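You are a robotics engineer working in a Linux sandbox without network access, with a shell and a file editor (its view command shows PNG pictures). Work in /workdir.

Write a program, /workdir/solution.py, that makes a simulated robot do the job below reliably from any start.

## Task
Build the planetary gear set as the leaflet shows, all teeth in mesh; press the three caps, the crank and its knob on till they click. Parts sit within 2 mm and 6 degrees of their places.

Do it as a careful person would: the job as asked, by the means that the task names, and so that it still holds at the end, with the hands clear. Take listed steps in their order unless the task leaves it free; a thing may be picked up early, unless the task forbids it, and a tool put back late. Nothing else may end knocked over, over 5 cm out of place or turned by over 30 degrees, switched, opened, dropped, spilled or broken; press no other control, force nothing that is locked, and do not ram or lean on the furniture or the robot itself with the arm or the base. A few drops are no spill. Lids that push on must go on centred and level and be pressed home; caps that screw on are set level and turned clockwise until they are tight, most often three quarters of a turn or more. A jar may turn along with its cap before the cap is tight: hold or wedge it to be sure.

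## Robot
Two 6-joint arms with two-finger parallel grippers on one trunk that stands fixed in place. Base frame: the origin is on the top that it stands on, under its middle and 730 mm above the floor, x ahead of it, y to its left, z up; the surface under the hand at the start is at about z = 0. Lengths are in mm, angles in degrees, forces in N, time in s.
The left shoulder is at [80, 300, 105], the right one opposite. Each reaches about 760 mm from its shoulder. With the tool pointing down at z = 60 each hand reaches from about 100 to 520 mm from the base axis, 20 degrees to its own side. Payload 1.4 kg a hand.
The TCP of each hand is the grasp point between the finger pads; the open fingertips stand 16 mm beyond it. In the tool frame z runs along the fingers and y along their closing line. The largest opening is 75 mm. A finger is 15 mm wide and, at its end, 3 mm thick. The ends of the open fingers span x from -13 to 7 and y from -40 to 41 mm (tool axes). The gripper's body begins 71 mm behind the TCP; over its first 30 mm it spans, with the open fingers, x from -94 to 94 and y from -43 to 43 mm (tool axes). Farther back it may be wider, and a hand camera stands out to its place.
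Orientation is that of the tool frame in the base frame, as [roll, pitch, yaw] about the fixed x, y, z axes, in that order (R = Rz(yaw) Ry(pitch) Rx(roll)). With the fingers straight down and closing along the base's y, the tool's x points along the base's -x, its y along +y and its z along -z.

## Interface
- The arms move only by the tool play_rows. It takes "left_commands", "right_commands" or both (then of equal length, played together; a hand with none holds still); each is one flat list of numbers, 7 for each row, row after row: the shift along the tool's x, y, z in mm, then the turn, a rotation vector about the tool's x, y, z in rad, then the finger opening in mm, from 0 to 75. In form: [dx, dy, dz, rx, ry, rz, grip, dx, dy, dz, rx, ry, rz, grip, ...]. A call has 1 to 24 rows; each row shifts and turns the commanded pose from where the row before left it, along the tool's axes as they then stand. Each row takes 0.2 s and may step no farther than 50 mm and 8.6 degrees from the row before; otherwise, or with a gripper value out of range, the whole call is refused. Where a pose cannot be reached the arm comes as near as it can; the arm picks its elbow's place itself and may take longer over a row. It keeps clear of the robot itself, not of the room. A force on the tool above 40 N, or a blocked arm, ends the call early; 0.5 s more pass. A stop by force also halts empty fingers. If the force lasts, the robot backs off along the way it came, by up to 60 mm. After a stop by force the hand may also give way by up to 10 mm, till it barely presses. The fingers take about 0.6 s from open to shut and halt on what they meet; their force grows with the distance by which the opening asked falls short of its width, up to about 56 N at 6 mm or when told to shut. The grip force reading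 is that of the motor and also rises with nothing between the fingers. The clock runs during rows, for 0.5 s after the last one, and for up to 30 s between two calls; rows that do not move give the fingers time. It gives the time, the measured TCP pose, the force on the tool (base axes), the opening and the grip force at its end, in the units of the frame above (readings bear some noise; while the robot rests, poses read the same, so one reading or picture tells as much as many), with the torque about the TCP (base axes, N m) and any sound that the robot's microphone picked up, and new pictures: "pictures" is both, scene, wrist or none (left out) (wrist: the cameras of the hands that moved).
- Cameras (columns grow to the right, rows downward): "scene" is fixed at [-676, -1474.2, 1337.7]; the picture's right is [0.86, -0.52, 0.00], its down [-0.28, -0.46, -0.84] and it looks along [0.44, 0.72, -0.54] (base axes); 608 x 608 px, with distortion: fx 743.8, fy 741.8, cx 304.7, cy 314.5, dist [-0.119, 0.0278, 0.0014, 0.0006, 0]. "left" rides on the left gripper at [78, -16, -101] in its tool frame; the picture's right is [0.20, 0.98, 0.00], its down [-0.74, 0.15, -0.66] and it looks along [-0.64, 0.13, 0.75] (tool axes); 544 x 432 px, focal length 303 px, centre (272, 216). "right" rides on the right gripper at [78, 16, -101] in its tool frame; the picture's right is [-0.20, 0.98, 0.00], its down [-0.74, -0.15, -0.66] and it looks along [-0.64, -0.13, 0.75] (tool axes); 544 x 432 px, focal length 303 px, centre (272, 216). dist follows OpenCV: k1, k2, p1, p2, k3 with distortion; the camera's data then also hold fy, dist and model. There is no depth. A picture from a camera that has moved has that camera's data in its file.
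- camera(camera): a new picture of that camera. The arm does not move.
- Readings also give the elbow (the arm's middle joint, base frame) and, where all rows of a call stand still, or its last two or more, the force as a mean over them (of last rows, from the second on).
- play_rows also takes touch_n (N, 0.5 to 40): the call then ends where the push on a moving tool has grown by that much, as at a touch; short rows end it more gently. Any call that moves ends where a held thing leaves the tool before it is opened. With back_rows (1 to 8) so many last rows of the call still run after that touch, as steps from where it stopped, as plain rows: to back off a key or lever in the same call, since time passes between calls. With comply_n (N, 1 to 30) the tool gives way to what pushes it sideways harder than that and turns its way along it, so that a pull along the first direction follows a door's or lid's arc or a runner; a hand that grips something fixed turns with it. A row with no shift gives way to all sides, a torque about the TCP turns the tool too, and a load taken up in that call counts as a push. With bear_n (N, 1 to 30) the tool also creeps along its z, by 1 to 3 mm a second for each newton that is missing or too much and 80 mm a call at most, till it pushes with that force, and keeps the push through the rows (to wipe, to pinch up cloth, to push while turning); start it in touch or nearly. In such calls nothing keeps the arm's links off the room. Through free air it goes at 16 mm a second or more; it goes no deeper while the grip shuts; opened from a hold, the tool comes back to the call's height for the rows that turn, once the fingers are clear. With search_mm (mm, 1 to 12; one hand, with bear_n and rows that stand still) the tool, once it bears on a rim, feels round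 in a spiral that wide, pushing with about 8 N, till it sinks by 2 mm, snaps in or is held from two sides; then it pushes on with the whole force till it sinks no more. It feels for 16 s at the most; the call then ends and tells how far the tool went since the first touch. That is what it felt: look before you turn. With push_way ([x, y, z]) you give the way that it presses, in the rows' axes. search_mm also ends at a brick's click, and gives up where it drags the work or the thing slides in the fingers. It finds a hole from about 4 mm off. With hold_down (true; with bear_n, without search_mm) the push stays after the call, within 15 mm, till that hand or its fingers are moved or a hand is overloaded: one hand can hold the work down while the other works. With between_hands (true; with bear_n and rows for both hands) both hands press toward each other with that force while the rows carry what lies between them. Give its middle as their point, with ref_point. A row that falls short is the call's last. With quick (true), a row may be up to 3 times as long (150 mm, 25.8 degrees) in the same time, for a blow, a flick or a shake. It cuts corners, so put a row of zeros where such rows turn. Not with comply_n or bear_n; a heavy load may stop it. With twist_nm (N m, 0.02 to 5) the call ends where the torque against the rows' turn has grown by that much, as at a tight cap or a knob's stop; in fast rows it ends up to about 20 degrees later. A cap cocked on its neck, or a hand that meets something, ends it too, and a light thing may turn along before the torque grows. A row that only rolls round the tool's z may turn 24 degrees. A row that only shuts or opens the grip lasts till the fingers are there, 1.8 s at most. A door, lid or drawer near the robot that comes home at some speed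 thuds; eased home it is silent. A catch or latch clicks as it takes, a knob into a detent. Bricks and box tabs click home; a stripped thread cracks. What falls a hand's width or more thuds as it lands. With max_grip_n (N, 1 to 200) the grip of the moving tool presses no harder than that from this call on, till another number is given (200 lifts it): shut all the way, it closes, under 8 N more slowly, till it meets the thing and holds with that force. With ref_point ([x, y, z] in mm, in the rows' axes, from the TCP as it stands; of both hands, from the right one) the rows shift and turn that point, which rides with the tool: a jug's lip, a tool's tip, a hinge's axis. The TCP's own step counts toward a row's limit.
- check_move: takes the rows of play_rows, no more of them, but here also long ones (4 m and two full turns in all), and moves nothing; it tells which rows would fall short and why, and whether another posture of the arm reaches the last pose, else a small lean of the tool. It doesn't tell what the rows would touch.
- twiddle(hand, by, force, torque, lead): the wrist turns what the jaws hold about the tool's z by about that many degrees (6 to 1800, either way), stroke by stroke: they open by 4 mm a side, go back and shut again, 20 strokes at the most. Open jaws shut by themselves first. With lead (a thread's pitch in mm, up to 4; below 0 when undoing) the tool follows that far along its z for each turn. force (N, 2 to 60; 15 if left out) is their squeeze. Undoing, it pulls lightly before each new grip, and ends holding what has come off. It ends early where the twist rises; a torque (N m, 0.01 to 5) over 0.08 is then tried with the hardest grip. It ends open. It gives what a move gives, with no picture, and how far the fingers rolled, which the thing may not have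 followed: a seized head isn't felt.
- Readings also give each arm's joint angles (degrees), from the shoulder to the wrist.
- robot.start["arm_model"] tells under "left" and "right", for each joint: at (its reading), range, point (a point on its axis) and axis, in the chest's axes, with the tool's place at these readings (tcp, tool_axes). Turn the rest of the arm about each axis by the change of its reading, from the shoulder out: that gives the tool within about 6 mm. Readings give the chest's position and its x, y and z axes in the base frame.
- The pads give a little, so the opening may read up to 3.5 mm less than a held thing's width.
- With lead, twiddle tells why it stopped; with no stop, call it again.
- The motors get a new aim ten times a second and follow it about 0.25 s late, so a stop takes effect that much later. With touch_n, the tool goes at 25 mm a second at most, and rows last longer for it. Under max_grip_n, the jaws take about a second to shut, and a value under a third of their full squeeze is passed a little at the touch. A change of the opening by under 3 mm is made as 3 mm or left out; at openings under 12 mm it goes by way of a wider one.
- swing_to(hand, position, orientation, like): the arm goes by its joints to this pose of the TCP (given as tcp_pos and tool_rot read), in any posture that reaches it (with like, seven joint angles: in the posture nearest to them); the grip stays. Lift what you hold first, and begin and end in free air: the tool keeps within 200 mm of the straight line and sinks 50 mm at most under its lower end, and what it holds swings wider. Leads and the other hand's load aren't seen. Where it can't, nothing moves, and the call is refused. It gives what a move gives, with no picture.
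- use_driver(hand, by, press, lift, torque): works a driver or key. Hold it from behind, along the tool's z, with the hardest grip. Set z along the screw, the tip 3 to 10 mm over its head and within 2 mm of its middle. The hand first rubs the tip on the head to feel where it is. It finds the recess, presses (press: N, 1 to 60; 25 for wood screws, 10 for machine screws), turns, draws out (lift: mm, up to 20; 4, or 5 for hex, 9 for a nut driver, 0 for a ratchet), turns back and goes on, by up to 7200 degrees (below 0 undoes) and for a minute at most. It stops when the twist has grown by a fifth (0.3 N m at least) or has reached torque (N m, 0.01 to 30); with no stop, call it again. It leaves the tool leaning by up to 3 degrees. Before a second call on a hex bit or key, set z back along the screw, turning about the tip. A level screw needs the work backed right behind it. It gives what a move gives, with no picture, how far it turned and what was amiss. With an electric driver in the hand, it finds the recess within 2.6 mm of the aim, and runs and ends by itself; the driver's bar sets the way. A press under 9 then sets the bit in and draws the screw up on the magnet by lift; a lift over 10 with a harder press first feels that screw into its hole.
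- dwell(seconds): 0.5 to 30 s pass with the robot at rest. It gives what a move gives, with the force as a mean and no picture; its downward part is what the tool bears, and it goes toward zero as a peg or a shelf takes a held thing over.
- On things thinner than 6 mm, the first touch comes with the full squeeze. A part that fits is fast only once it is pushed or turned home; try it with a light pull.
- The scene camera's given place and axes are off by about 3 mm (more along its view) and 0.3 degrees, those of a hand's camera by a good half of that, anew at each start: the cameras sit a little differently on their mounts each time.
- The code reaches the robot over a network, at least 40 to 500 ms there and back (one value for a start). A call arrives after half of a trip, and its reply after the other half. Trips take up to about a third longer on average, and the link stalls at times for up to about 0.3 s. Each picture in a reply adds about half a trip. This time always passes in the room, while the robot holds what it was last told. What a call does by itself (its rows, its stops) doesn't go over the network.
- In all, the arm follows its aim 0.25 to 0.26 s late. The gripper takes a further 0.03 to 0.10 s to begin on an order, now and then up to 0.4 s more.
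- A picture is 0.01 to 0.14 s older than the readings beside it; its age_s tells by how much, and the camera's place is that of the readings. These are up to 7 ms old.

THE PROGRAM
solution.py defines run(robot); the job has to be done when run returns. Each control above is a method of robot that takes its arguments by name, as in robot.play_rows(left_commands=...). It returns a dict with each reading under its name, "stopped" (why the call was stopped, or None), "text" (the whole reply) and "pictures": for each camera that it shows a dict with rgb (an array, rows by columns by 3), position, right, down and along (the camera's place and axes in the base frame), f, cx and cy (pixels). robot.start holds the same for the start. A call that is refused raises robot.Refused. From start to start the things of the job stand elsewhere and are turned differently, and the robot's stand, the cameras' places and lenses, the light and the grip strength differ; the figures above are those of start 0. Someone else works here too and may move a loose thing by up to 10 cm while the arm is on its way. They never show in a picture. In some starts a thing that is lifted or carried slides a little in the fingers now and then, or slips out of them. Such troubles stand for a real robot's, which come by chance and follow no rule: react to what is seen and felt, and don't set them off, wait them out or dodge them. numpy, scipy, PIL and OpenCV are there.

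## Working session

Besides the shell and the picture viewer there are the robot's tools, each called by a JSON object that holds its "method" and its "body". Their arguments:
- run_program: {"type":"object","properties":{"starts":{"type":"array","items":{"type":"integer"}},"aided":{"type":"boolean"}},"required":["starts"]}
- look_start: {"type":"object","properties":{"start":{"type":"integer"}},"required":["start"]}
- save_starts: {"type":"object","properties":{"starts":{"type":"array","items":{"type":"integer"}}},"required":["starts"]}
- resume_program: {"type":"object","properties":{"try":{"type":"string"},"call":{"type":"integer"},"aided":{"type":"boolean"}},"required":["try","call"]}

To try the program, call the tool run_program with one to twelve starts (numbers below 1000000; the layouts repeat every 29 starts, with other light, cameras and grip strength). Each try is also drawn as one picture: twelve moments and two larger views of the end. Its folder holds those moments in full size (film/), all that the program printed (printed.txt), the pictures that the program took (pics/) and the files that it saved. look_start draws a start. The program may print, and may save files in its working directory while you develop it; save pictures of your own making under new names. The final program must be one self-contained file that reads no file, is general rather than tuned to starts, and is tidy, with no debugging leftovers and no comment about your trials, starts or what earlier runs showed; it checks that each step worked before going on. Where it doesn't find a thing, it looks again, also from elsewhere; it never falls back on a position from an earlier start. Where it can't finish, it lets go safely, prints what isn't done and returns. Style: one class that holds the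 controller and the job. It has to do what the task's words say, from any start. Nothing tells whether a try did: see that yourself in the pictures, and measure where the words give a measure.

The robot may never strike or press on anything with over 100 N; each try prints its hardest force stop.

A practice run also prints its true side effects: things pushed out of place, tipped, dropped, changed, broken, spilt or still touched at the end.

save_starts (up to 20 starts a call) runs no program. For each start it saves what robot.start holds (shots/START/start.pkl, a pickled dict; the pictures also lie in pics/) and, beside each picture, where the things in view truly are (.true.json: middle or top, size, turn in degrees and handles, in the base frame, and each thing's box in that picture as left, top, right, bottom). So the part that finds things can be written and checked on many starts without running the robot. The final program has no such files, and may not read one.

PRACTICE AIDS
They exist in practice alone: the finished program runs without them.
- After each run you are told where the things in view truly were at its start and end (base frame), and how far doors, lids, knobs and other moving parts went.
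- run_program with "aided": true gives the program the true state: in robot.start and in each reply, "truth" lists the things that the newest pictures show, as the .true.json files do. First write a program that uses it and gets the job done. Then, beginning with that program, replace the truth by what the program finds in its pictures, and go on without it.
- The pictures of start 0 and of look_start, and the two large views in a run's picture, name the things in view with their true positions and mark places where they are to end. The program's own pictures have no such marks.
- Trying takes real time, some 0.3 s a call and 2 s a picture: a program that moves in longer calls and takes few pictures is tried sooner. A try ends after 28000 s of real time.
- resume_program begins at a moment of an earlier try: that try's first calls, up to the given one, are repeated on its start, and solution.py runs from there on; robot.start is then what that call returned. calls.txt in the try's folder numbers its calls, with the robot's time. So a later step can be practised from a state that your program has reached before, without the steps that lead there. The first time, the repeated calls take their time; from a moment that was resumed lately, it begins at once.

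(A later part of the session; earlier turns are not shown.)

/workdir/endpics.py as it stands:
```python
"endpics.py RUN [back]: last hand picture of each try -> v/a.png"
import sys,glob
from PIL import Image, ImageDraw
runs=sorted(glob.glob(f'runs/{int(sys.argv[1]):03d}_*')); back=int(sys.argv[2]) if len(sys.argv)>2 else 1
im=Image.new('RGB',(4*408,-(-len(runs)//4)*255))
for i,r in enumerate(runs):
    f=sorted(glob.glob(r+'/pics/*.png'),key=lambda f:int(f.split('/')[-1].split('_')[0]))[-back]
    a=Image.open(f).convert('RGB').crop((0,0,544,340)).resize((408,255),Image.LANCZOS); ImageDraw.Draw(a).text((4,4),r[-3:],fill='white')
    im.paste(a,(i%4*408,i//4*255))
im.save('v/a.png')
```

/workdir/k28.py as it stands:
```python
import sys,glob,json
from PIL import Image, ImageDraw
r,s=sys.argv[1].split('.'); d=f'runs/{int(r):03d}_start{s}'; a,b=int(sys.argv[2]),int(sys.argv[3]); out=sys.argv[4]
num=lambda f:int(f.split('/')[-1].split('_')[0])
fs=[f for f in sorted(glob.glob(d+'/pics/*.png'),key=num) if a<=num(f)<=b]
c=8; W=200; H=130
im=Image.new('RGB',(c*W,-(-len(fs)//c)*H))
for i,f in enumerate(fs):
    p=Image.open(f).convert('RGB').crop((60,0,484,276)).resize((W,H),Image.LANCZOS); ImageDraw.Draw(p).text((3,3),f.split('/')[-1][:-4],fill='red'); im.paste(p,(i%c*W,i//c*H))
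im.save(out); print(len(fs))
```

View /workdir/v/a.png

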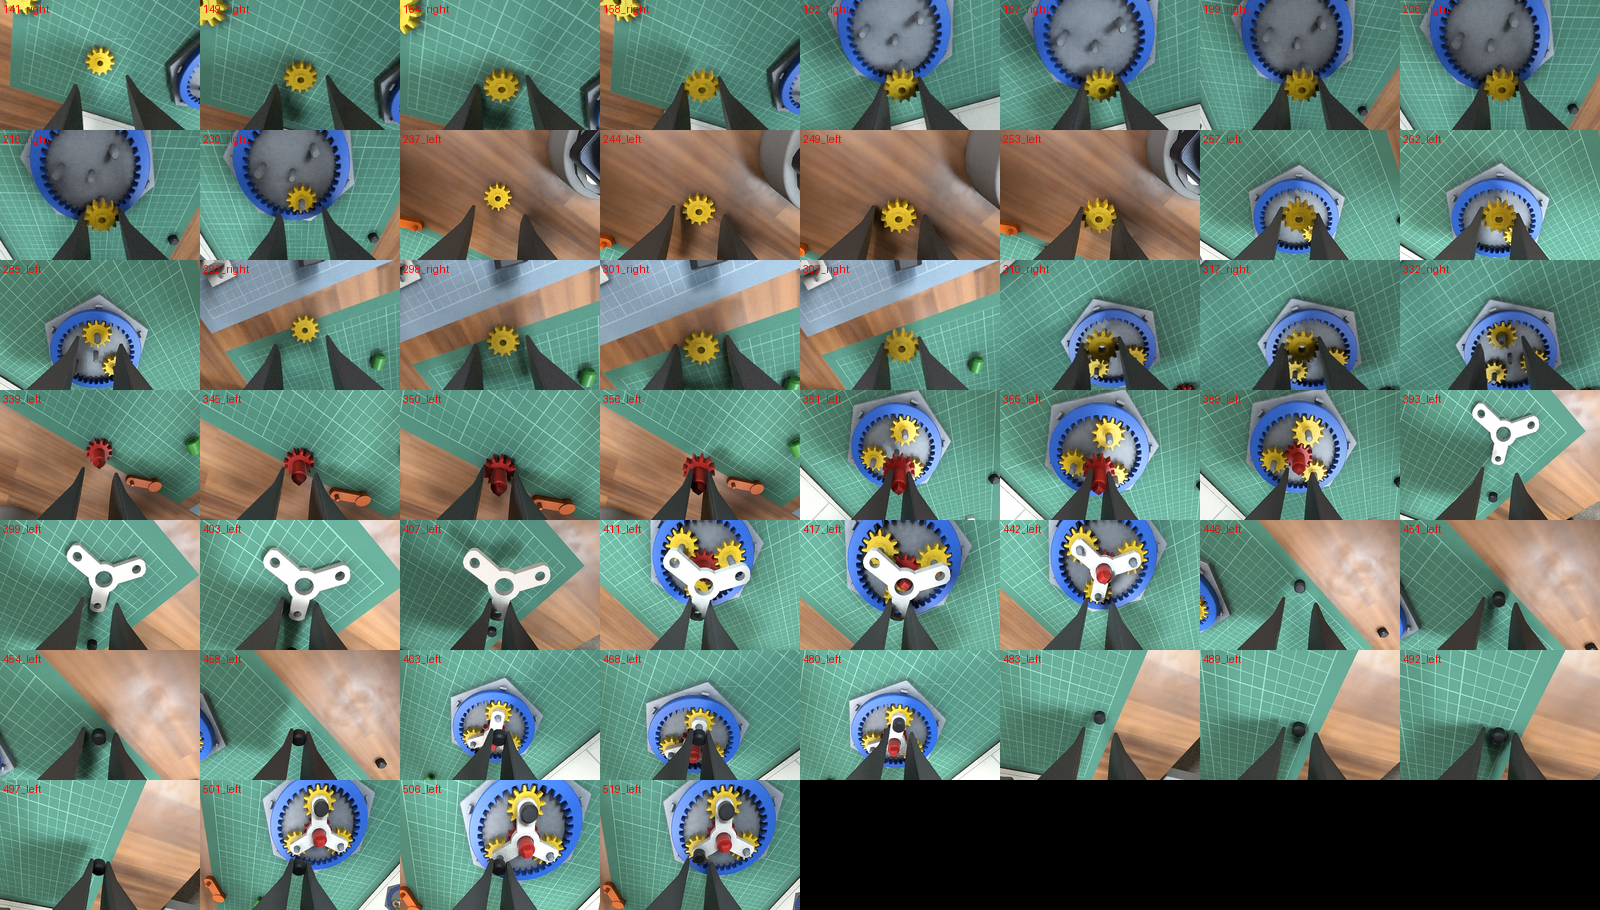

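View /workdir/v/b.png

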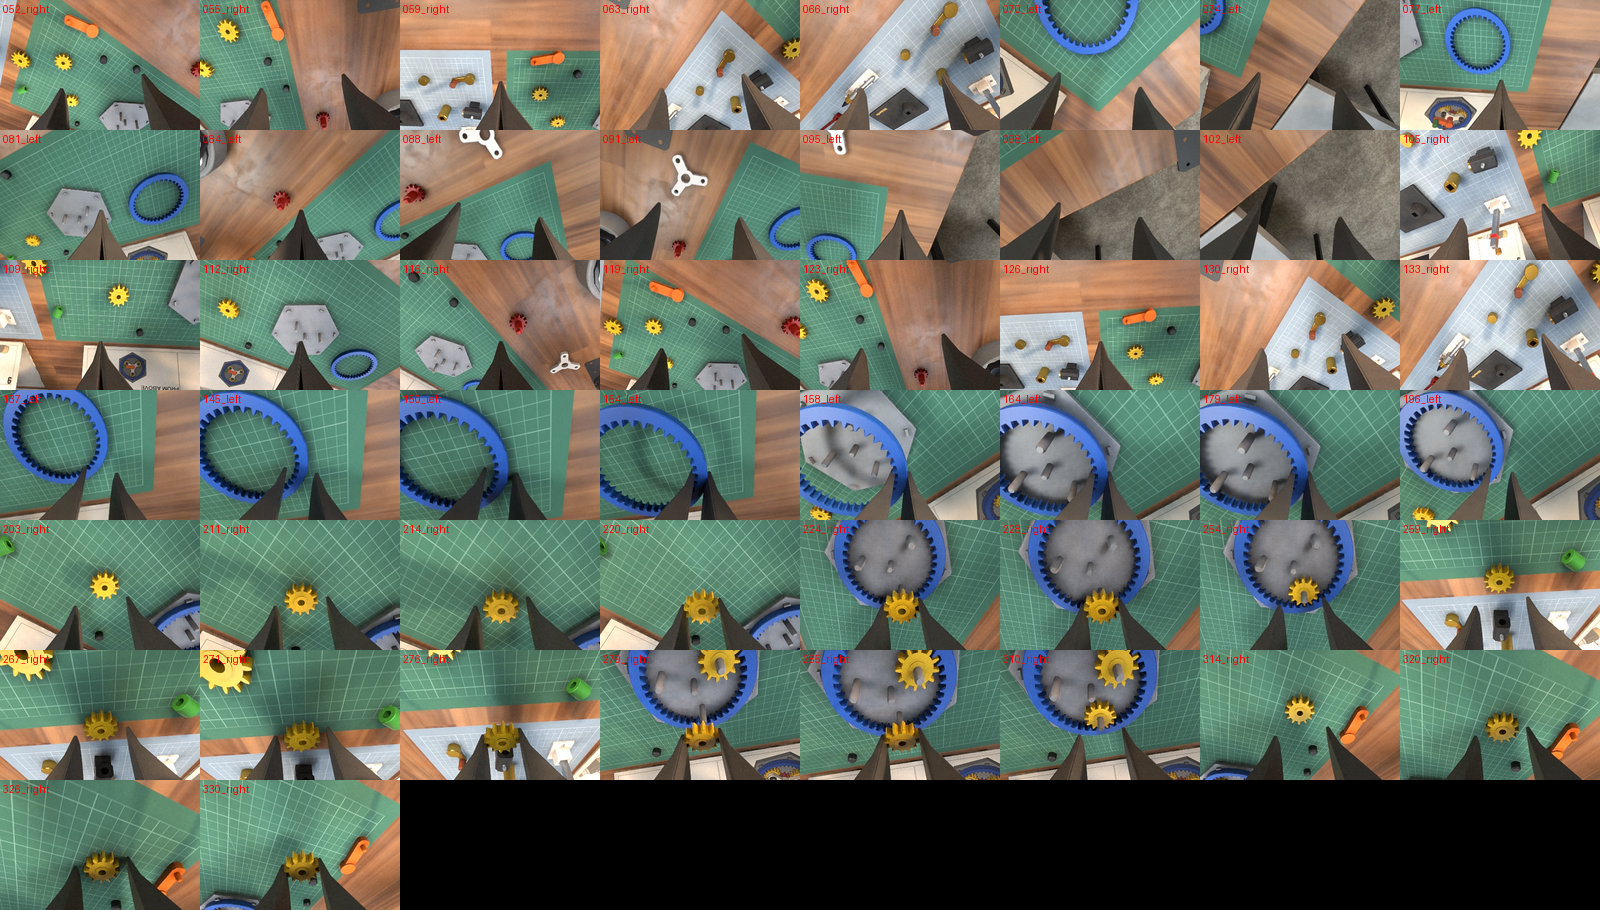

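{"method": "run_program", "body": {"starts": [191,163,164,165,166,167,197,169]}}

```text
start 191: the program ran to its end; ended at 1061 s after 718 calls; force stops 0; side effects: none; picture: runs/054_start191/film.png
truly, at the start (base frame, mm): gear base middle [446.0, 44.0, 18.0], turned -81.0 degrees; ring gear middle [445.0, 251.0, 6.0], turned 91.0 degrees; planet gear middle [572.0, -220.0, 6.0], turned 44.0 degrees; planet gear middle [296.0, -183.0, 6.0], turned -105.0 degrees; planet gear middle [346.0, -118.0, 6.0], turned 102.0 degrees; sun gear middle [256.0, -20.0, 21.0], turned 137.0 degrees; pin cap middle [327.0, 31.0, 6.0], turned 118.0 degrees; pin cap middle [377.0, -253.0, 6.0], turned -38.0 degrees; pin cap middle [156.0, 197.0, 6.0], turned 138.0 degrees; crank arm middle [434.0, -220.0, 9.0], turned -85.0 degrees; crank knob middle [205.0, -13.0, 7.0], turned -41.0 degrees; vise head middle [390.0, -305.0, 23.0], turned -98.0 degrees; square stem middle [485.0, -330.0, 60.0], turned -90.0 degrees; brass sleeve middle [400.0, -375.0, 18.0], turned -82.0 degrees; rotary crank middle [317.0, -319.0, 12.0], turned -80.0 degrees; knurled nut middle [320.0, -400.0, 7.0], turned 90.0 degrees
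truly, at the end (base frame, mm): gear base middle [448.0, 46.0, 18.0], turned -80.0 degrees; ring gear middle [448.0, 45.0, 15.0], turned 102.0 degrees; planet gear middle [429.0, 69.0, 15.0], turned -90.0 degrees; planet gear middle [478.0, 52.0, 15.0], turned -3.0 degrees; planet gear middle [438.0, 17.0, 15.0], turned 88.0 degrees; sun gear middle [449.0, 46.0, 30.0], turned -20.0 degrees; planet carrier middle [446.0, 39.0, 25.0], turned 159.0 degrees; pin cap middle [429.0, 69.0, 36.0], turned 179.0 degrees; pin cap middle [478.0, 51.0, 36.0], turned 146.0 degrees; pin cap middle [438.0, 18.0, 36.0], turned -158.0 degrees; crank arm middle [432.0, 52.0, 52.0], turned 160.0 degrees; crank knob middle [413.0, 59.0, 63.0], turned -109.0 degrees; knurled nut middle [320.0, -400.0, 7.0], turned 90.0 degrees; jaw shaft middle [305.0, -530.0, 24.0], turned 90.0 degrees; rotary crank middle [317.0, -319.0, 12.0], turned -80.0 degrees; brass sleeve middle [400.0, -375.0, 18.0], turned -82.0 degrees
Setback: the planet gear cannot be fitted as it is held.
The gear set is built.

start 163: the program ran to its end; ended at 909 s after 674 calls; force stops 0; side effects: none; picture: runs/054_start163/film.png
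truly, at the start (base frame, mm): gear base middle [378.0, -29.0, 18.0], turned -2.0 degrees; ring gear middle [473.0, 120.0, 6.0], turned -176.0 degrees; planet gear middle [335.0, -152.0, 6.0], turned 84.0 degrees; planet gear middle [396.0, -249.0, 6.0], turned -6.0 degrees; planet gear middle [185.0, -75.0, 6.0], turned 67.0 degrees; sun gear middle [394.0, -170.0, 21.0], turned 29.0 degrees; planet carrier middle [355.0, 148.0, 4.0], turned -177.0 degrees; pin cap middle [514.0, -130.0, 6.0], turned 134.0 degrees; pin cap middle [233.0, 222.0, 6.0], turned 72.0 degrees; pin cap middle [246.0, 9.0, 6.0], turned -119.0 degrees; crank arm middle [595.0, -300.0, 9.0], turned -141.0 degrees; crank knob middle [345.0, -263.0, 7.0], turned -99.0 degrees; vise head middle [390.0, -355.0, 23.0], turned -98.0 degrees; rotary crank middle [317.0, -369.0, 12.0], turned -80.0 degrees; brass sleeve middle [400.0, -425.0, 18.0], turned -82.0 degrees; knurled nut middle [320.0, -450.0, 7.0], turned 90.0 degrees
truly, at the end (base frame, mm): gear base middle [378.0, -31.0, 18.0], turned -3.0 degrees; ring gear middle [378.0, -31.0, 15.0], turned -171.0 degrees; planet gear middle [404.0, -48.0, 15.0], turned -14.0 degrees; planet gear middle [380.0, -1.0, 15.0], turned 18.0 degrees; planet gear middle [352.0, -45.0, 15.0], turned -135.0 degrees; sun gear middle [379.0, -32.0, 30.0], turned 175.0 degrees; planet carrier middle [379.0, -24.0, 25.0], turned -3.0 degrees; pin cap middle [404.0, -48.0, 36.0], turned -57.0 degrees; pin cap middle [352.0, -45.0, 36.0], turned 90.0 degrees; pin cap middle [380.0, -1.0, 36.0], turned -61.0 degrees; crank arm middle [397.0, -33.0, 52.0], turned -4.0 degrees; crank knob middle [416.0, -34.0, 63.0], turned -51.0 degrees; knurled nut middle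 [320.0, -450.0, 7.0], turned 90.0 degrees; rotary crank middle [317.0, -369.0, 12.0], turned -80.0 degrees; jaw shaft middle [305.0, -580.0, 24.0], turned 90.0 degrees; brass sleeve middle [400.0, -425.0, 18.0], turned -82.0 degrees
The gear set is built.

start 164: the program ran to its end; ended at 910 s after 698 calls; force stops 0; side effects: none; picture: runs/054_start164/film.png
truly, at the start (base frame, mm): gear base middle [434.0, 130.0, 18.0], turned 17.0 degrees; ring gear middle [468.0, 335.0, 6.0], turned -87.0 degrees; planet gear middle [504.0, -71.0, 6.0], turned -104.0 degrees; planet gear middle [395.0, -127.0, 6.0], turned 129.0 degrees; planet gear middle [280.0, 1.0, 6.0], turned -109.0 degrees; sun gear middle [213.0, -80.0, 21.0], turned -152.0 degrees; planet carrier middle [185.0, 109.0, 4.0], turned 64.0 degrees; pin cap middle [357.0, 398.0, 6.0], turned 139.0 degrees; pin cap middle [342.0, 446.0, 6.0], turned 142.0 degrees; pin cap middle [267.0, 85.0, 6.0], turned -139.0 degrees; crank arm middle [348.0, 285.0, 9.0], turned -101.0 degrees; crank knob middle [295.0, 161.0, 7.0], turned -160.0 degrees; brass sleeve middle [400.0, -275.0, 18.0], turned -82.0 degrees; square stem middle [485.0, -230.0, 60.0], turned -90.0 degrees; vise head middle [390.0, -205.0, 23.0], turned -98.0 degrees; knurled nut middle [320.0, -300.0, 7.0], turned 90.0 degrees
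truly, at the end (base frame, mm): gear base middle [434.0, 132.0, 18.0], turned 16.0 degrees; ring gear middle [434.0, 132.0, 15.0], turned -122.0 degrees; planet gear middle [425.0, 160.0, 15.0], turned 124.0 degrees; planet gear middle [463.0, 125.0, 15.0], turned 156.0 degrees; planet gear middle [414.0, 109.0, 15.0], turned -116.0 degrees; sun gear middle [434.0, 131.0, 30.0], turned -74.0 degrees; planet carrier middle [441.0, 130.0, 25.0], turned -104.0 degrees; pin cap middle [463.0, 125.0, 36.0], turned -164.0 degrees; pin cap middle [413.0, 110.0, 36.0], turned 0.0 degrees; pin cap middle [426.0, 160.0, 36.0], turned -51.0 degrees; crank arm middle [451.0, 136.0, 52.0], turned 16.0 degrees; crank knob middle [470.0, 142.0, 63.0], turned -103.0 degrees; jaw shaft middle [305.0, -430.0, 24.0], turned 90.0 degrees; knurled nut middle [320.0, -300.0, 7.0], turned 90.0 degrees; vise pedestal middle [420.0, -420.0, 16.0], turned -90.0 degrees; bobbin rest middle [322.0, -618.0, 23.0], turned -93.0 degrees
The gear set is built.

start 165: the program ran to its end; ended at 788 s after 596 calls; force stops 0; side effects: none; picture: runs/054_start165/film.png
truly, at the start (base frame, mm): gear base middle [211.0, -10.0, 18.0], turned 104.0 degrees; ring gear middle [480.0, 431.0, 6.0], turned -168.0 degrees; planet gear middle [384.0, 8.0, 6.0], turned 21.0 degrees; planet gear middle [459.0, -55.0, 6.0], turned 45.0 degrees; planet gear middle [330.0, 163.0, 6.0], turned 168.0 degrees; sun gear middle [395.0, 83.0, 21.0], turned 78.0 degrees; planet carrier middle [292.0, 432.0, 4.0], turned 164.0 degrees; pin cap middle [485.0, 92.0, 6.0], turned 100.0 degrees; pin cap middle [294.0, -125.0, 6.0], turned 1.0 degrees; pin cap middle [402.0, 189.0,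 6.0], turned 179.0 degrees; crank arm middle [204.0, 234.0, 9.0], turned 105.0 degrees; crank knob middle [445.0, 128.0, 7.0], turned -170.0 degrees; brass sleeve middle [400.0, -275.0, 18.0], turned -82.0 degrees; vise head middle [390.0, -205.0, 23.0], turned -98.0 degrees; knurled nut middle [320.0, -300.0, 7.0], turned 90.0 degrees; vise pedestal middle [420.0, -420.0, 16.0], turned -90.0 degrees
truly, at the end (base frame, mm): gear base middle [210.0, -14.0, 18.0], turned 104.0 degrees; ring gear middle [210.0, -13.0, 15.0], turned -24.0 degrees; planet gear middle [181.0, -21.0, 15.0], turned 151.0 degrees; planet gear middle [218.0, 15.0, 15.0], turned 151.0 degrees; planet gear middle [231.0, -35.0, 15.0], turned 64.0 degrees; sun gear middle [209.0, -14.0, 30.0], turned 74.0 degrees; planet carrier middle [212.0, -7.0, 25.0], turned -17.0 degrees; pin cap middle [231.0, -35.0, 36.0], turned 70.0 degrees; pin cap middle [181.0, -21.0, 36.0], turned 104.0 degrees; pin cap middle [218.0, 15.0, 36.0], turned 27.0 degrees; crank arm middle [227.0, -19.0, 52.0], turned -16.0 degrees; crank knob middle [246.0, -24.0, 63.0], turned 74.0 degrees; jaw shaft middle [305.0, -430.0, 24.0], turned 90.0 degrees; knurled nut middle [320.0, -300.0, 7.0], turned 90.0 degrees; vise pedestal middle [420.0, -420.0, 16.0], turned -90.0 degrees; bobbin rest middle [322.0, -618.0, 23.0], turned -93.0 degrees
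The gear set is built.

start 166: the program ran to its end; ended at 804 s after 649 calls; force stops 0; side effects: none; picture: runs/054_start166/film.png
truly, at the start (base frame, mm): gear base middle [342.0, 140.0, 18.0], turned -77.0 degrees; ring gear middle [449.0, 314.0, 6.0], turned -90.0 degrees; planet gear middle [484.0, -25.0, 6.0], turned -134.0 degrees; planet gear middle [157.0, -67.0, 6.0], turned 91.0 degrees; planet gear middle [351.0, -100.0, 6.0], turned -7.0 degrees; sun gear middle [339.0, -181.0, 21.0], turned -96.0 degrees; planet carrier middle [298.0, 328.0, 4.0], turned 174.0 degrees; pin cap middle [386.0, -27.0, 6.0], turned 171.0 degrees; pin cap middle [309.0, -50.0, 6.0], turned 161.0 degrees; pin cap middle [323.0, 269.0, 6.0], turned 23.0 degrees; crank arm middle [490.0, -181.0, 9.0], turned -121.0 degrees; crank knob middle [288.0, -5.0, 7.0], turned -39.0 degrees; brass sleeve middle [400.0, -325.0, 18.0], turned -82.0 degrees; square stem middle [485.0, -280.0, 60.0], turned -90.0 degrees; vise head middle [390.0, -255.0, 23.0], turned -98.0 degrees; knurled nut middle [320.0, -350.0, 7.0], turned 90.0 degrees
truly, at the end (base frame, mm): gear base middle [343.0, 137.0, 18.0], turned -76.0 degrees; ring gear middle [343.0, 138.0, 15.0], turned -84.0 degrees; planet gear middle [322.0, 159.0, 15.0], turned -178.0 degrees; planet gear middle [335.0, 108.0, 15.0], turned 92.0 degrees; planet gear middle [372.0, 145.0, 15.0], turned 62.0 degrees; sun gear middle [343.0, 137.0, 30.0], turned 44.0 degrees; planet carrier middle [338.0, 143.0, 25.0], turned 43.0 degrees; pin cap middle [322.0, 159.0, 36.0], turned -4.0 degrees; pin cap middle [372.0, 145.0, 36.0], turned -126.0 degrees; pin cap middle [335.0, 109.0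, 36.0], turned 32.0 degrees; crank arm middle [356.0, 150.0, 52.0], turned 44.0 degrees; crank knob middle [370.0, 164.0, 63.0], turned 120.0 degrees; jaw shaft middle [305.0, -480.0, 24.0], turned 90.0 degrees; knurled nut middle [320.0, -350.0, 7.0], turned 90.0 degrees; rotary crank middle [317.0, -269.0, 12.0], turned -80.0 degrees; brass sleeve middle [400.0, -325.0, 18.0], turned -82.0 degrees
The gear set is built.

start 167: the program ran to its end; ended at 911 s after 610 calls; force stops 0; side effects: none; picture: runs/054_start167/film.png
truly, at the start (base frame, mm): gear base middle [365.0, 6.0, 18.0], turned -94.0 degrees; ring gear middle [425.0, 249.0, 6.0], turned -62.0 degrees; planet gear middle [334.0, -265.0, 6.0], turned 169.0 degrees; planet gear middle [146.0, -143.0, 6.0], turned -178.0 degrees; planet gear middle [504.0, 12.0, 6.0], turned -63.0 degrees; sun gear middle [231.0, 36.0, 21.0], turned 137.0 degrees; planet carrier middle [286.0, 184.0, 4.0], turned -80.0 degrees; pin cap middle [416.0, 110.0, 6.0], turned 126.0 degrees; pin cap middle [257.0, -239.0, 6.0], turned 177.0 degrees; pin cap middle [513.0, 122.0, 6.0], turned 68.0 degrees; crank arm middle [235.0, -48.0, 9.0], turned -38.0 degrees; crank knob middle [413.0, -163.0, 7.0], turned -60.0 degrees; vise head middle [390.0, -355.0, 23.0], turned -98.0 degrees; square stem middle [485.0, -380.0, 60.0], turned -90.0 degrees; rotary crank middle [317.0, -369.0, 12.0], turned -80.0 degrees; brass sleeve middle [400.0, -425.0, 18.0], turned -82.0 degrees
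truly, at the end (base frame, mm): gear base middle [365.0, 7.0, 18.0], turned -93.0 degrees; ring gear middle [365.0, 8.0, 15.0], turned 59.0 degrees; planet gear middle [352.0, 34.0, 15.0], turned -165.0 degrees; planet gear middle [349.0, -18.0, 15.0], turned 44.0 degrees; planet gear middle [396.0, 6.0, 15.0], turned -72.0 degrees; sun gear middle [365.0, 7.0, 30.0], turned 26.0 degrees; planet carrier middle [362.0, 1.0, 25.0], turned 146.0 degrees; pin cap middle [352.0, 34.0, 36.0], turned 96.0 degrees; pin cap middle [349.0, -18.0, 36.0], turned 99.0 degrees; pin cap middle [395.0, 5.0, 36.0], turned -118.0 degrees; crank arm middle [381.0, 15.0, 52.0], turned 27.0 degrees; crank knob middle [399.0, 24.0, 63.0], turned 105.0 degrees; knurled nut middle [320.0, -450.0, 7.0], turned 90.0 degrees; rotary crank middle [317.0, -369.0, 12.0], turned -80.0 degrees; brass sleeve middle [400.0, -425.0, 18.0], turned -82.0 degrees; jaw shaft middle [305.0, -580.0, 24.0], turned 90.0 degrees
The gear set is built.

start 197: the program ran to its end; ended at 1239 s after 757 calls; force stops 0; side effects: none; picture: runs/054_start197/film.png
truly, at the start (base frame, mm): gear base middle [437.0, 33.0, 18.0], turned 157.0 degrees; ring gear middle [440.0, 240.0, 6.0], turned 21.0 degrees; planet gear middle [304.0, -100.0, 6.0], turned -163.0 degrees; planet gear middle [460.0, -196.0, 6.0], turned -86.0 degrees; planet gear middle [272.0, 29.0, 6.0], turned 173.0 degrees; sun gear middle [270.0, -33.0, 21.0], turned 4.0 degrees; planet carrier middle [265.0, 194.0, 4.0], turned 167.0 degrees; pin cap middle [323.0, -4.0, 6.0], turned 169.0 degrees; pin cap middle [321.0, 67.0, 6.0], turned 70.0 degrees; pin cap middle [218.0, 12.0, 6.0], turned 144.0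 degrees; crank arm middle [342.0, -223.0, 9.0], turned -44.0 degrees; crank knob middle [329.0, 121.0, 7.0], turned 77.0 degrees; vise head middle [390.0, -305.0, 23.0], turned -98.0 degrees; square stem middle [485.0, -330.0, 60.0], turned -90.0 degrees; brass sleeve middle [400.0, -375.0, 18.0], turned -82.0 degrees; rotary crank middle [317.0, -319.0, 12.0], turned -80.0 degrees
truly, at the end (base frame, mm): gear base middle [439.0, 36.0, 18.0], turned 158.0 degrees; ring gear middle [440.0, 36.0, 15.0], turned 50.0 degrees; planet gear middle [428.0, 8.0, 15.0], turned 177.0 degrees; planet gear middle [469.0, 41.0, 15.0], turned -65.0 degrees; planet gear middle [420.0, 60.0, 15.0], turned 56.0 degrees; sun gear middle [439.0, 37.0, 30.0], turned -112.0 degrees; planet carrier middle [435.0, 42.0, 25.0], turned 39.0 degrees; pin cap middle [428.0, 9.0, 36.0], turned -136.0 degrees; pin cap middle [469.0, 41.0, 36.0], turned 148.0 degrees; pin cap middle [421.0, 60.0, 36.0], turned -170.0 degrees; crank arm middle [422.0, 43.0, 52.0], turned 158.0 degrees; crank knob middle [404.0, 51.0, 63.0], turned -175.0 degrees; knurled nut middle [320.0, -400.0, 7.0], turned 90.0 degrees; jaw shaft middle [305.0, -530.0, 24.0], turned 90.0 degrees; rotary crank middle [317.0, -319.0, 12.0], turned -80.0 degrees; brass sleeve middle [400.0, -375.0, 18.0], turned -82.0 degrees
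Setback: the crank cannot be fitted as it is held.
The gear set is built.

start 169: the program ran to its end; ended at 964 s after 647 calls; force stops 0; side effects: none; picture: runs/054_start169/film.png
truly, at the start (base frame, mm): gear base middle [416.0, -50.0, 18.0], turned 158.0 degrees; ring gear middle [421.0, 189.0, 6.0], turned -95.0 degrees; planet gear middle [362.0, -177.0, 6.0], turned 178.0 degrees; planet gear middle [376.0, 83.0, 6.0], turned 14.0 degrees; planet gear middle [482.0, -259.0, 6.0], turned -22.0 degrees; sun gear middle [199.0, -178.0, 21.0], turned -157.0 degrees; planet carrier middle [306.0, 120.0, 4.0], turned -94.0 degrees; pin cap middle [231.0, 186.0, 6.0], turned -103.0 degrees; pin cap middle [216.0, -240.0, 6.0], turned 55.0 degrees; pin cap middle [301.0, -181.0, 6.0], turned 108.0 degrees; crank arm middle [378.0, -280.0, 9.0], turned -85.0 degrees; crank knob middle [214.0, 110.0, 7.0], turned -59.0 degrees; vise head middle [390.0, -355.0, 23.0], turned -98.0 degrees; square stem middle [485.0, -380.0, 60.0], turned -90.0 degrees; rotary crank middle [317.0, -369.0, 12.0], turned -80.0 degrees; brass sleeve middle [400.0, -425.0, 18.0], turned -82.0 degrees
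truly, at the end (base frame, mm): gear base middle [418.0, -51.0, 18.0], turned 157.0 degrees; ring gear middle [418.0, -51.0, 15.0], turned 8.0 degrees; planet gear middle [399.0, -27.0, 15.0], turned -125.0 degrees; planet gear middle [406.0, -79.0, 15.0], turned 24.0 degrees; planet gear middle [447.0, -47.0, 15.0], turned -67.0 degrees; sun gear middle [418.0, -51.0, 30.0], turned 69.0 degrees; planet carrier middle [415.0, -57.0, 25.0], turned 157.0 degrees; pin cap middle [447.0, -47.0, 36.0], turned -133.0 degrees; pin cap middle [399.0, -27.0, 36.0], turned -102.0 degrees; pin cap middle [406.0, -78.0, 36.0], turned 140.0 degrees; crank arm middle [401.0, -44.0, 52.0], turned 158.0 degrees; crank knob middle [382.0, -37.0, 63.0], turned -128.0 degrees; knurled nut middle [320.0, -450.0, 7.0], turned 90.0 degrees; rotary crank middle [317.0, -369.0, 12.0], turned -80.0 degrees; brass sleeve middle [400.0, -425.0, 18.0], turned -82.0 degrees; vise head middle [390.0, -355.0, 23.0], turned -98.0 degrees
The gear set is built.
```

```bash
cd /workdir && python endpics.py 054 && cp v/a.png v/end054.png && python k28.py 54.197 560 740 v/a.png && python k28.py 54.191 130 420 v/b.png && python k28.py 53.157 130 420 v/c.png; cmp solution.py final_052.py && echo same
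```

```text
21
38
39
same
```

View /workdir/v/end054.png

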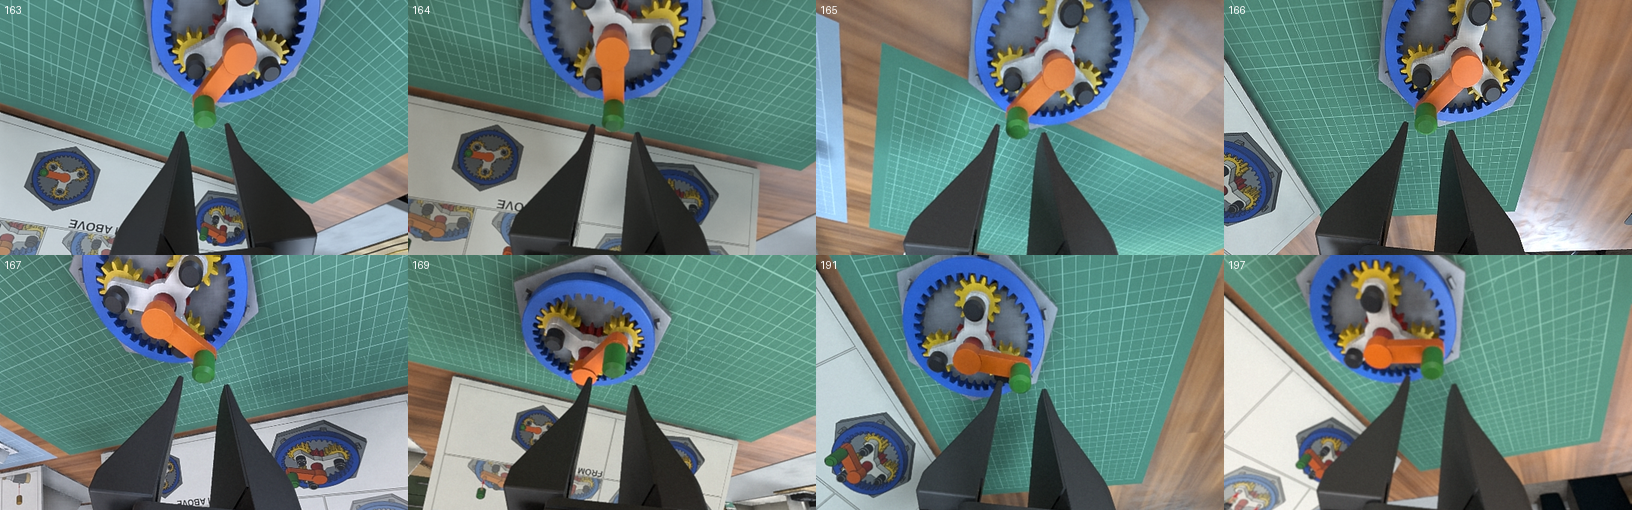

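View /workdir/v/a.png

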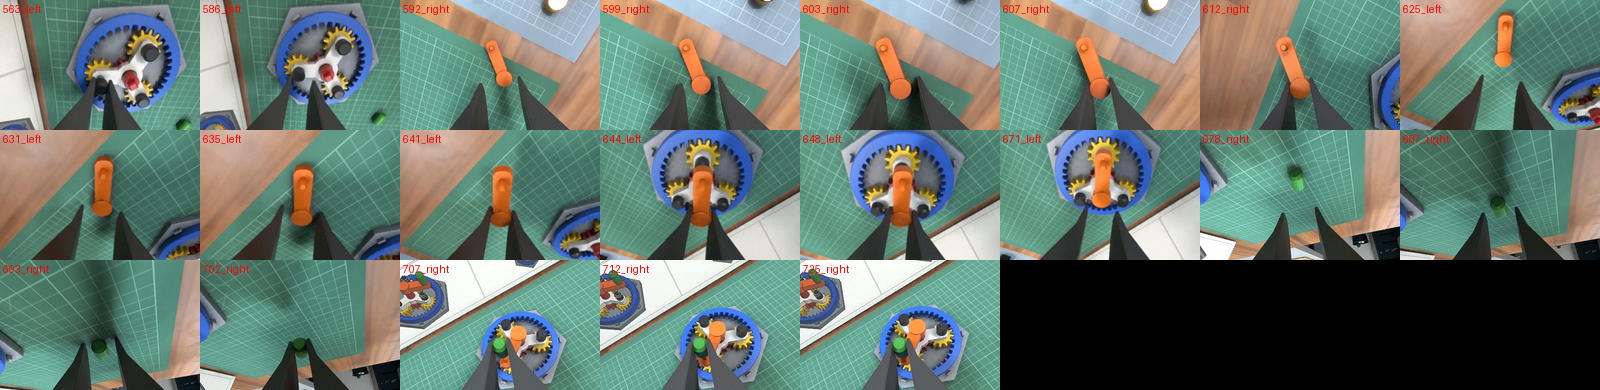

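View /workdir/v/b.png

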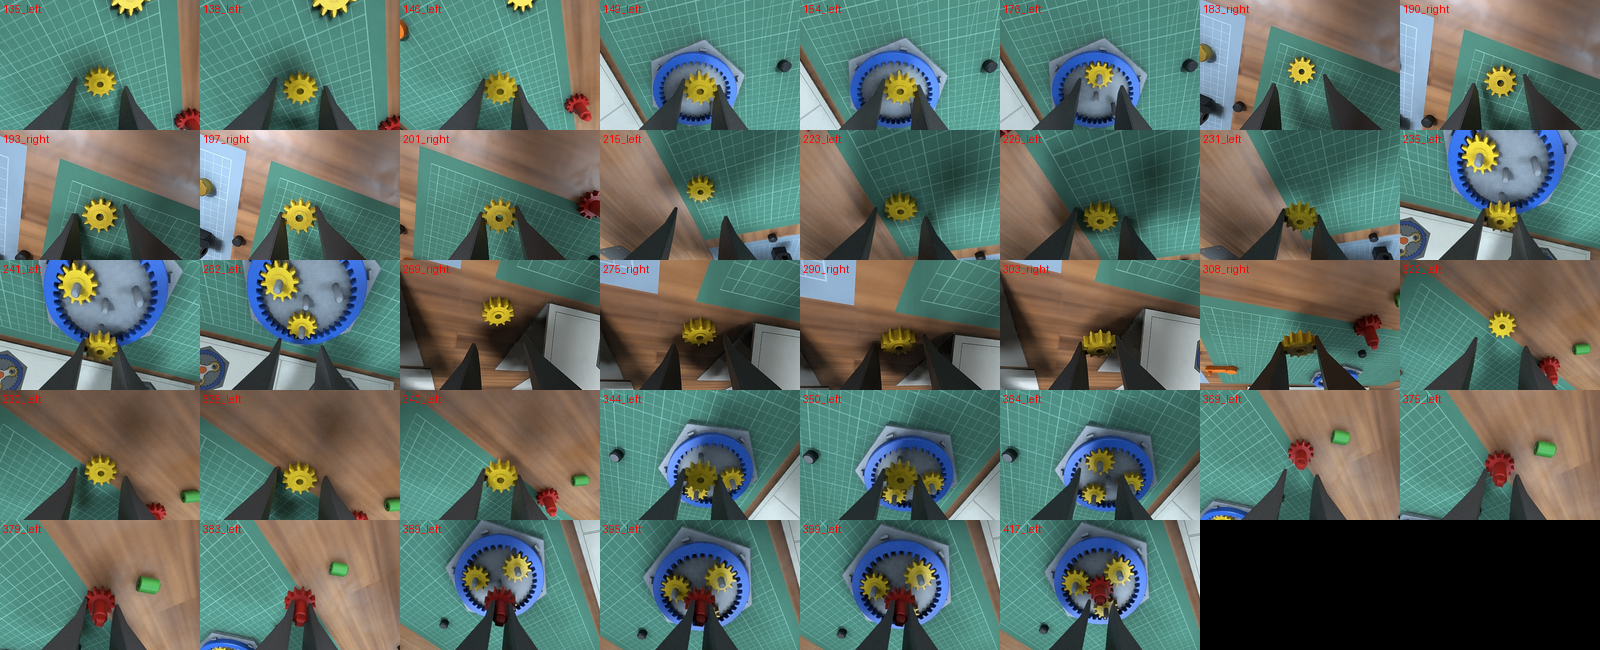

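View /workdir/v/c.png

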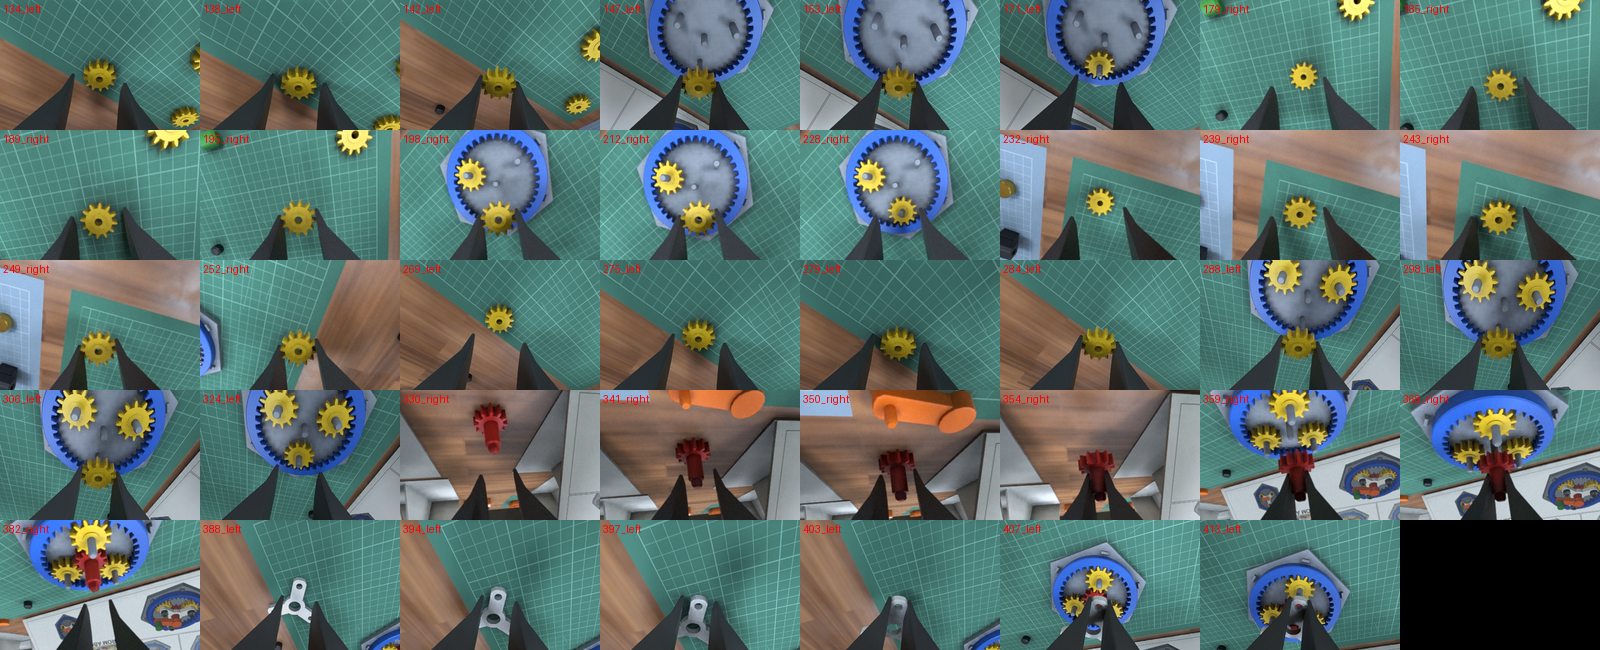

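{"method": "run_program", "body": {"starts": [170,171,172,173,174]}}

```text
start 170: the program ran to its end; ended at 977 s after 691 calls; force stops 0; side effects: none; picture: runs/055_start170/film.png
truly, at the start (base frame, mm): gear base middle [389.0, 21.0, 18.0], turned 0.0 degrees; ring gear middle [406.0, 187.0, 6.0], turned -167.0 degrees; planet gear middle [437.0, -267.0, 6.0], turned 19.0 degrees; planet gear middle [253.0, 2.0, 6.0], turned 169.0 degrees; planet gear middle [175.0, -214.0, 6.0], turned 41.0 degrees; sun gear middle [280.0, -158.0, 21.0], turned -41.0 degrees; planet carrier middle [159.0, 32.0, 4.0], turned 103.0 degrees; pin cap middle [367.0, -239.0, 6.0], turned -59.0 degrees; pin cap middle [235.0, 195.0, 6.0], turned -177.0 degrees; pin cap middle [196.0, 166.0, 6.0], turned 173.0 degrees; crank arm middle [436.0, -155.0, 9.0], turned 169.0 degrees; crank knob middle [296.0, -266.0, 7.0], turned 20.0 degrees; square stem middle [435.0, -380.0, 60.0], turned -90.0 degrees; vise head middle [340.0, -355.0, 23.0], turned -98.0 degrees; brass sleeve middle [350.0, -425.0, 18.0], turned -82.0 degrees; rotary crank middle [267.0, -369.0, 12.0], turned -80.0 degrees
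truly, at the end (base frame, mm): gear base middle [389.0, 21.0, 18.0], turned 1.0 degrees; ring gear middle [389.0, 22.0, 15.0], turned -127.0 degrees; planet gear middle [388.0, 52.0, 15.0], turned 169.0 degrees; planet gear middle [363.0, 5.0, 15.0], turned -41.0 degrees; planet gear middle [415.0, 7.0, 15.0], turned 52.0 degrees; sun gear middle [388.0, 21.0, 30.0], turned 90.0 degrees; planet carrier middle [389.0, 29.0, 25.0], turned 1.0 degrees; pin cap middle [415.0, 7.0, 36.0], turned 66.0 degrees; pin cap middle [388.0, 51.0, 36.0], turned 62.0 degrees; pin cap middle [363.0, 6.0, 36.0], turned 30.0 degrees; crank arm middle [407.0, 21.0, 52.0], turned 0.0 degrees; crank knob middle [426.0, 21.0, 63.0], turned -123.0 degrees; knurled nut middle [270.0, -450.0, 7.0], turned 90.0 degrees; rotary crank middle [267.0, -369.0, 12.0], turned -80.0 degrees; brass sleeve middle [350.0, -425.0, 18.0], turned -82.0 degrees; vise head middle [340.0, -355.0, 23.0], turned -98.0 degrees
The gear set is built.

start 171: the program ran to its end; ended at 1009 s after 745 calls; force stops 0; side effects: none; picture: runs/055_start171/film.png
truly, at the start (base frame, mm): gear base middle [391.0, 128.0, 18.0], turned -74.0 degrees; ring gear middle [458.0, 309.0, 6.0], turned -165.0 degrees; planet gear middle [248.0, 120.0, 6.0], turned -25.0 degrees; planet gear middle [350.0, -31.0, 6.0], turned -114.0 degrees; planet gear middle [434.0, -112.0, 6.0], turned 84.0 degrees; sun gear middle [360.0, -136.0, 21.0], turned 149.0 degrees; planet carrier middle [241.0, 222.0, 4.0], turned 118.0 degrees; pin cap middle [513.0, 127.0, 6.0], turned 89.0 degrees; pin cap middle [288.0, -46.0, 6.0], turned -13.0 degrees; pin cap middle [410.0, 8.0, 6.0], turned 87.0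 degrees; crank arm middle [232.0, 40.0, 9.0], turned 116.0 degrees; crank knob middle [165.0, 64.0, 7.0], turned -151.0 degrees; brass sleeve middle [400.0, -275.0, 18.0], turned -82.0 degrees; vise head middle [390.0, -205.0, 23.0], turned -98.0 degrees; knurled nut middle [320.0, -300.0, 7.0], turned 90.0 degrees; vise pedestal middle [420.0, -420.0, 16.0], turned -90.0 degrees
truly, at the end (base frame, mm): gear base middle [393.0, 127.0, 18.0], turned -74.0 degrees; ring gear middle [393.0, 127.0, 15.0], turned -162.0 degrees; planet gear middle [386.0, 98.0, 15.0], turned 154.0 degrees; planet gear middle [421.0, 136.0, 15.0], turned -177.0 degrees; planet gear middle [371.0, 148.0, 15.0], turned 66.0 degrees; sun gear middle [393.0, 127.0, 30.0], turned 166.0 degrees; planet carrier middle [388.0, 132.0, 25.0], turned 46.0 degrees; pin cap middle [385.0, 98.0, 36.0], turned 88.0 degrees; pin cap middle [371.0, 148.0, 36.0], turned 176.0 degrees; pin cap middle [421.0, 136.0, 36.0], turned 24.0 degrees; crank arm middle [376.0, 132.0, 52.0], turned 166.0 degrees; crank knob middle [356.0, 137.0, 63.0], turned 129.0 degrees; jaw shaft middle [305.0, -430.0, 24.0], turned 90.0 degrees; knurled nut middle [320.0, -300.0, 7.0], turned 90.0 degrees; bobbin rest middle [322.0, -618.0, 23.0], turned -93.0 degrees; vise pedestal middle [420.0, -420.0, 16.0], turned -90.0 degrees
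The gear set is built.

start 172: the program ran to its end; ended at 785 s after 657 calls; force stops 0; side effects: none; picture: runs/055_start172/film.png
truly, at the start (base frame, mm): gear base middle [400.0, 147.0, 18.0], turned -178.0 degrees; ring gear middle [367.0, 353.0, 6.0], turned -112.0 degrees; planet gear middle [391.0, 26.0, 6.0], turned -156.0 degrees; planet gear middle [275.0, 25.0, 6.0], turned -96.0 degrees; planet gear middle [447.0, -74.0, 6.0], turned -9.0 degrees; sun gear middle [504.0, 83.0, 21.0], turned -85.0 degrees; planet carrier middle [249.0, 216.0, 4.0], turned 110.0 degrees; pin cap middle [144.0, 24.0, 6.0], turned 24.0 degrees; pin cap middle [510.0, 180.0, 6.0], turned 151.0 degrees; pin cap middle [339.0, -165.0, 6.0], turned -59.0 degrees; crank arm middle [197.0, 68.0, 9.0], turned -2.0 degrees; crank knob middle [213.0, -46.0, 7.0], turned 42.0 degrees; brass sleeve middle [400.0, -275.0, 18.0], turned -82.0 degrees; square stem middle [485.0, -230.0, 60.0], turned -90.0 degrees; vise head middle [390.0, -205.0, 23.0], turned -98.0 degrees; knurled nut middle [320.0, -300.0, 7.0], turned 90.0 degrees
truly, at the end (base frame, mm): gear base middle [399.0, 146.0, 18.0], turned -178.0 degrees; ring gear middle [399.0, 146.0, 15.0], turned 34.0 degrees; planet gear middle [424.0, 162.0, 15.0], turned 172.0 degrees; planet gear middle [400.0, 116.0, 15.0], turned 109.0 degrees; planet gear middle [372.0, 160.0, 15.0], turned -10.0 degrees; sun gear middle [399.0, 146.0, 30.0], turned 153.0 degrees; planet carrier middle [405.0, 150.0, 25.0], turned -58.0 degrees; pin cap middle [424.0, 162.0, 36.0], turned -167.0 degrees; pin cap middle [372.0, 160.0, 36.0], turned -63.0 degrees; pin cap middle [400.0, 116.0, 36.0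], turned 140.0 degrees; crank arm middle [407.0, 162.0, 52.0], turned 63.0 degrees; crank knob middle [416.0, 179.0, 63.0], turned 123.0 degrees; jaw shaft middle [305.0, -430.0, 24.0], turned 90.0 degrees; knurled nut middle [320.0, -300.0, 7.0], turned 90.0 degrees; vise pedestal middle [420.0, -420.0, 16.0], turned -90.0 degrees; bobbin rest middle [322.0, -618.0, 23.0], turned -93.0 degrees
The gear set is built.

start 173: the program ran to its end; ended at 1002 s after 675 calls; force stops 0; side effects: none; picture: runs/055_start173/film.png
truly, at the start (base frame, mm): gear base middle [389.0, 11.0, 18.0], turned -87.0 degrees; ring gear middle [456.0, 167.0, 6.0], turned -114.0 degrees; planet gear middle [327.0, -146.0, 6.0], turned 174.0 degrees; planet gear middle [252.0, -234.0, 6.0], turned -168.0 degrees; planet gear middle [232.0, 168.0, 6.0], turned 39.0 degrees; sun gear middle [152.0, -47.0, 21.0], turned -58.0 degrees; planet carrier middle [305.0, 264.0, 4.0], turned 26.0 degrees; pin cap middle [214.0, -44.0, 6.0], turned -139.0 degrees; pin cap middle [379.0, -222.0, 6.0], turned 27.0 degrees; crank arm middle [490.0, -132.0, 9.0], turned -30.0 degrees; crank knob middle [344.0, 151.0, 7.0], turned 162.0 degrees; vise head middle [390.0, -305.0, 23.0], turned -98.0 degrees; square stem middle [485.0, -330.0, 60.0], turned -90.0 degrees; brass sleeve middle [400.0, -375.0, 18.0], turned -82.0 degrees; rotary crank middle [317.0, -319.0, 12.0], turned -80.0 degrees; knurled nut middle [320.0, -400.0, 7.0], turned 90.0 degrees
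truly, at the end (base frame, mm): gear base middle [390.0, 10.0, 18.0], turned -87.0 degrees; ring gear middle [390.0, 10.0, 15.0], turned -135.0 degrees; planet gear middle [377.0, -17.0, 15.0], turned -160.0 degrees; crank knob middle [357.0, 28.0, 63.0], turned -174.0 degrees; knurled nut middle [320.0, -400.0, 7.0], turned 90.0 degrees; jaw shaft middle [305.0, -530.0, 24.0], turned 90.0 degrees; rotary crank middle [317.0, -319.0, 12.0], turned -80.0 degrees; brass sleeve middle [400.0, -375.0, 18.0], turned -82.0 degrees; vise head middle [390.0, -305.0, 23.0], turned -98.0 degrees; vise pedestal middle [420.0, -520.0, 16.0], turned -90.0 degrees; square stem middle [485.0, -330.0, 60.0], turned -90.0 degrees; bobbin rest middle [322.0, -718.0, 23.0], turned -93.0 degrees; travel vise leaflet middle [644.0, -520.0, 133.0], turned -90.0 degrees; sight screen middle [447.0, -739.0, 33.0], turned -86.0 degrees
The gear set is built.

start 174: the program ran to its end; ended at 786 s after 550 calls; force stops 0; side effects: none; picture: runs/055_start174/film.png
truly, at the start (base frame, mm): gear base middle [166.0, 110.0, 18.0], turned -43.0 degrees; ring gear middle [448.0, 400.0, 6.0], turned 81.0 degrees; planet gear middle [404.0, 248.0, 6.0], turned -71.0 degrees; planet gear middle [329.0, -91.0, 6.0], turned -19.0 degrees; planet gear middle [464.0, 277.0, 6.0], turned -161.0 degrees; sun gear middle [507.0, -82.0, 21.0], turned 120.0 degrees; planet carrier middle [257.0, 332.0, 4.0], turned -72.0 degrees; pin cap middle [231.0, 245.0, 6.0], turned -162.0 degrees; pin cap middle [430.0, 191.0, 6.0], turned -122.0 degrees; pin cap middle [351.0, 293.0, 6.0], turned -155.0 degrees; crank arm middle [399.0, -36.0, 9.0], turned 104.0 degrees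; crank knob middle [382.0, 175.0, 7.0], turned -12.0 degrees; brass sleeve middle [400.0, -275.0, 18.0], turned -82.0 degrees; vise head middle [390.0, -205.0, 23.0], turned -98.0 degrees; knurled nut middle [320.0, -300.0, 7.0], turned 90.0 degrees; rotary crank middle [317.0, -219.0, 12.0], turned -80.0 degrees
truly, at the end (base frame, mm): gear base middle [165.0, 110.0, 18.0], turned -43.0 degrees; ring gear middle [165.0, 110.0, 15.0], turned 178.0 degrees; planet gear middle [174.0, 81.0, 15.0], turned 154.0 degrees; planet gear middle [136.0, 116.0, 15.0], turned 64.0 degrees; planet gear middle [186.0, 132.0, 15.0], turned 156.0 degrees; sun gear middle [165.0, 109.0, 30.0], turned -13.0 degrees; planet carrier middle [170.0, 115.0, 25.0], turned -44.0 degrees; pin cap middle [136.0, 117.0, 36.0], turned -173.0 degrees; pin cap middle [174.0, 81.0, 36.0], turned 159.0 degrees; pin cap middle [186.0, 132.0, 36.0], turned -95.0 degrees; crank arm middle [169.0, 127.0, 52.0], turned 77.0 degrees; crank knob middle [174.0, 147.0, 63.0], turned 78.0 degrees; jaw shaft middle [305.0, -430.0, 24.0], turned 90.0 degrees; knurled nut middle [320.0, -300.0, 7.0], turned 90.0 degrees; vise pedestal middle [420.0, -420.0, 16.0], turned -90.0 degrees; bobbin rest middle [322.0, -618.0, 23.0], turned -93.0 degrees
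The gear set is built.
```

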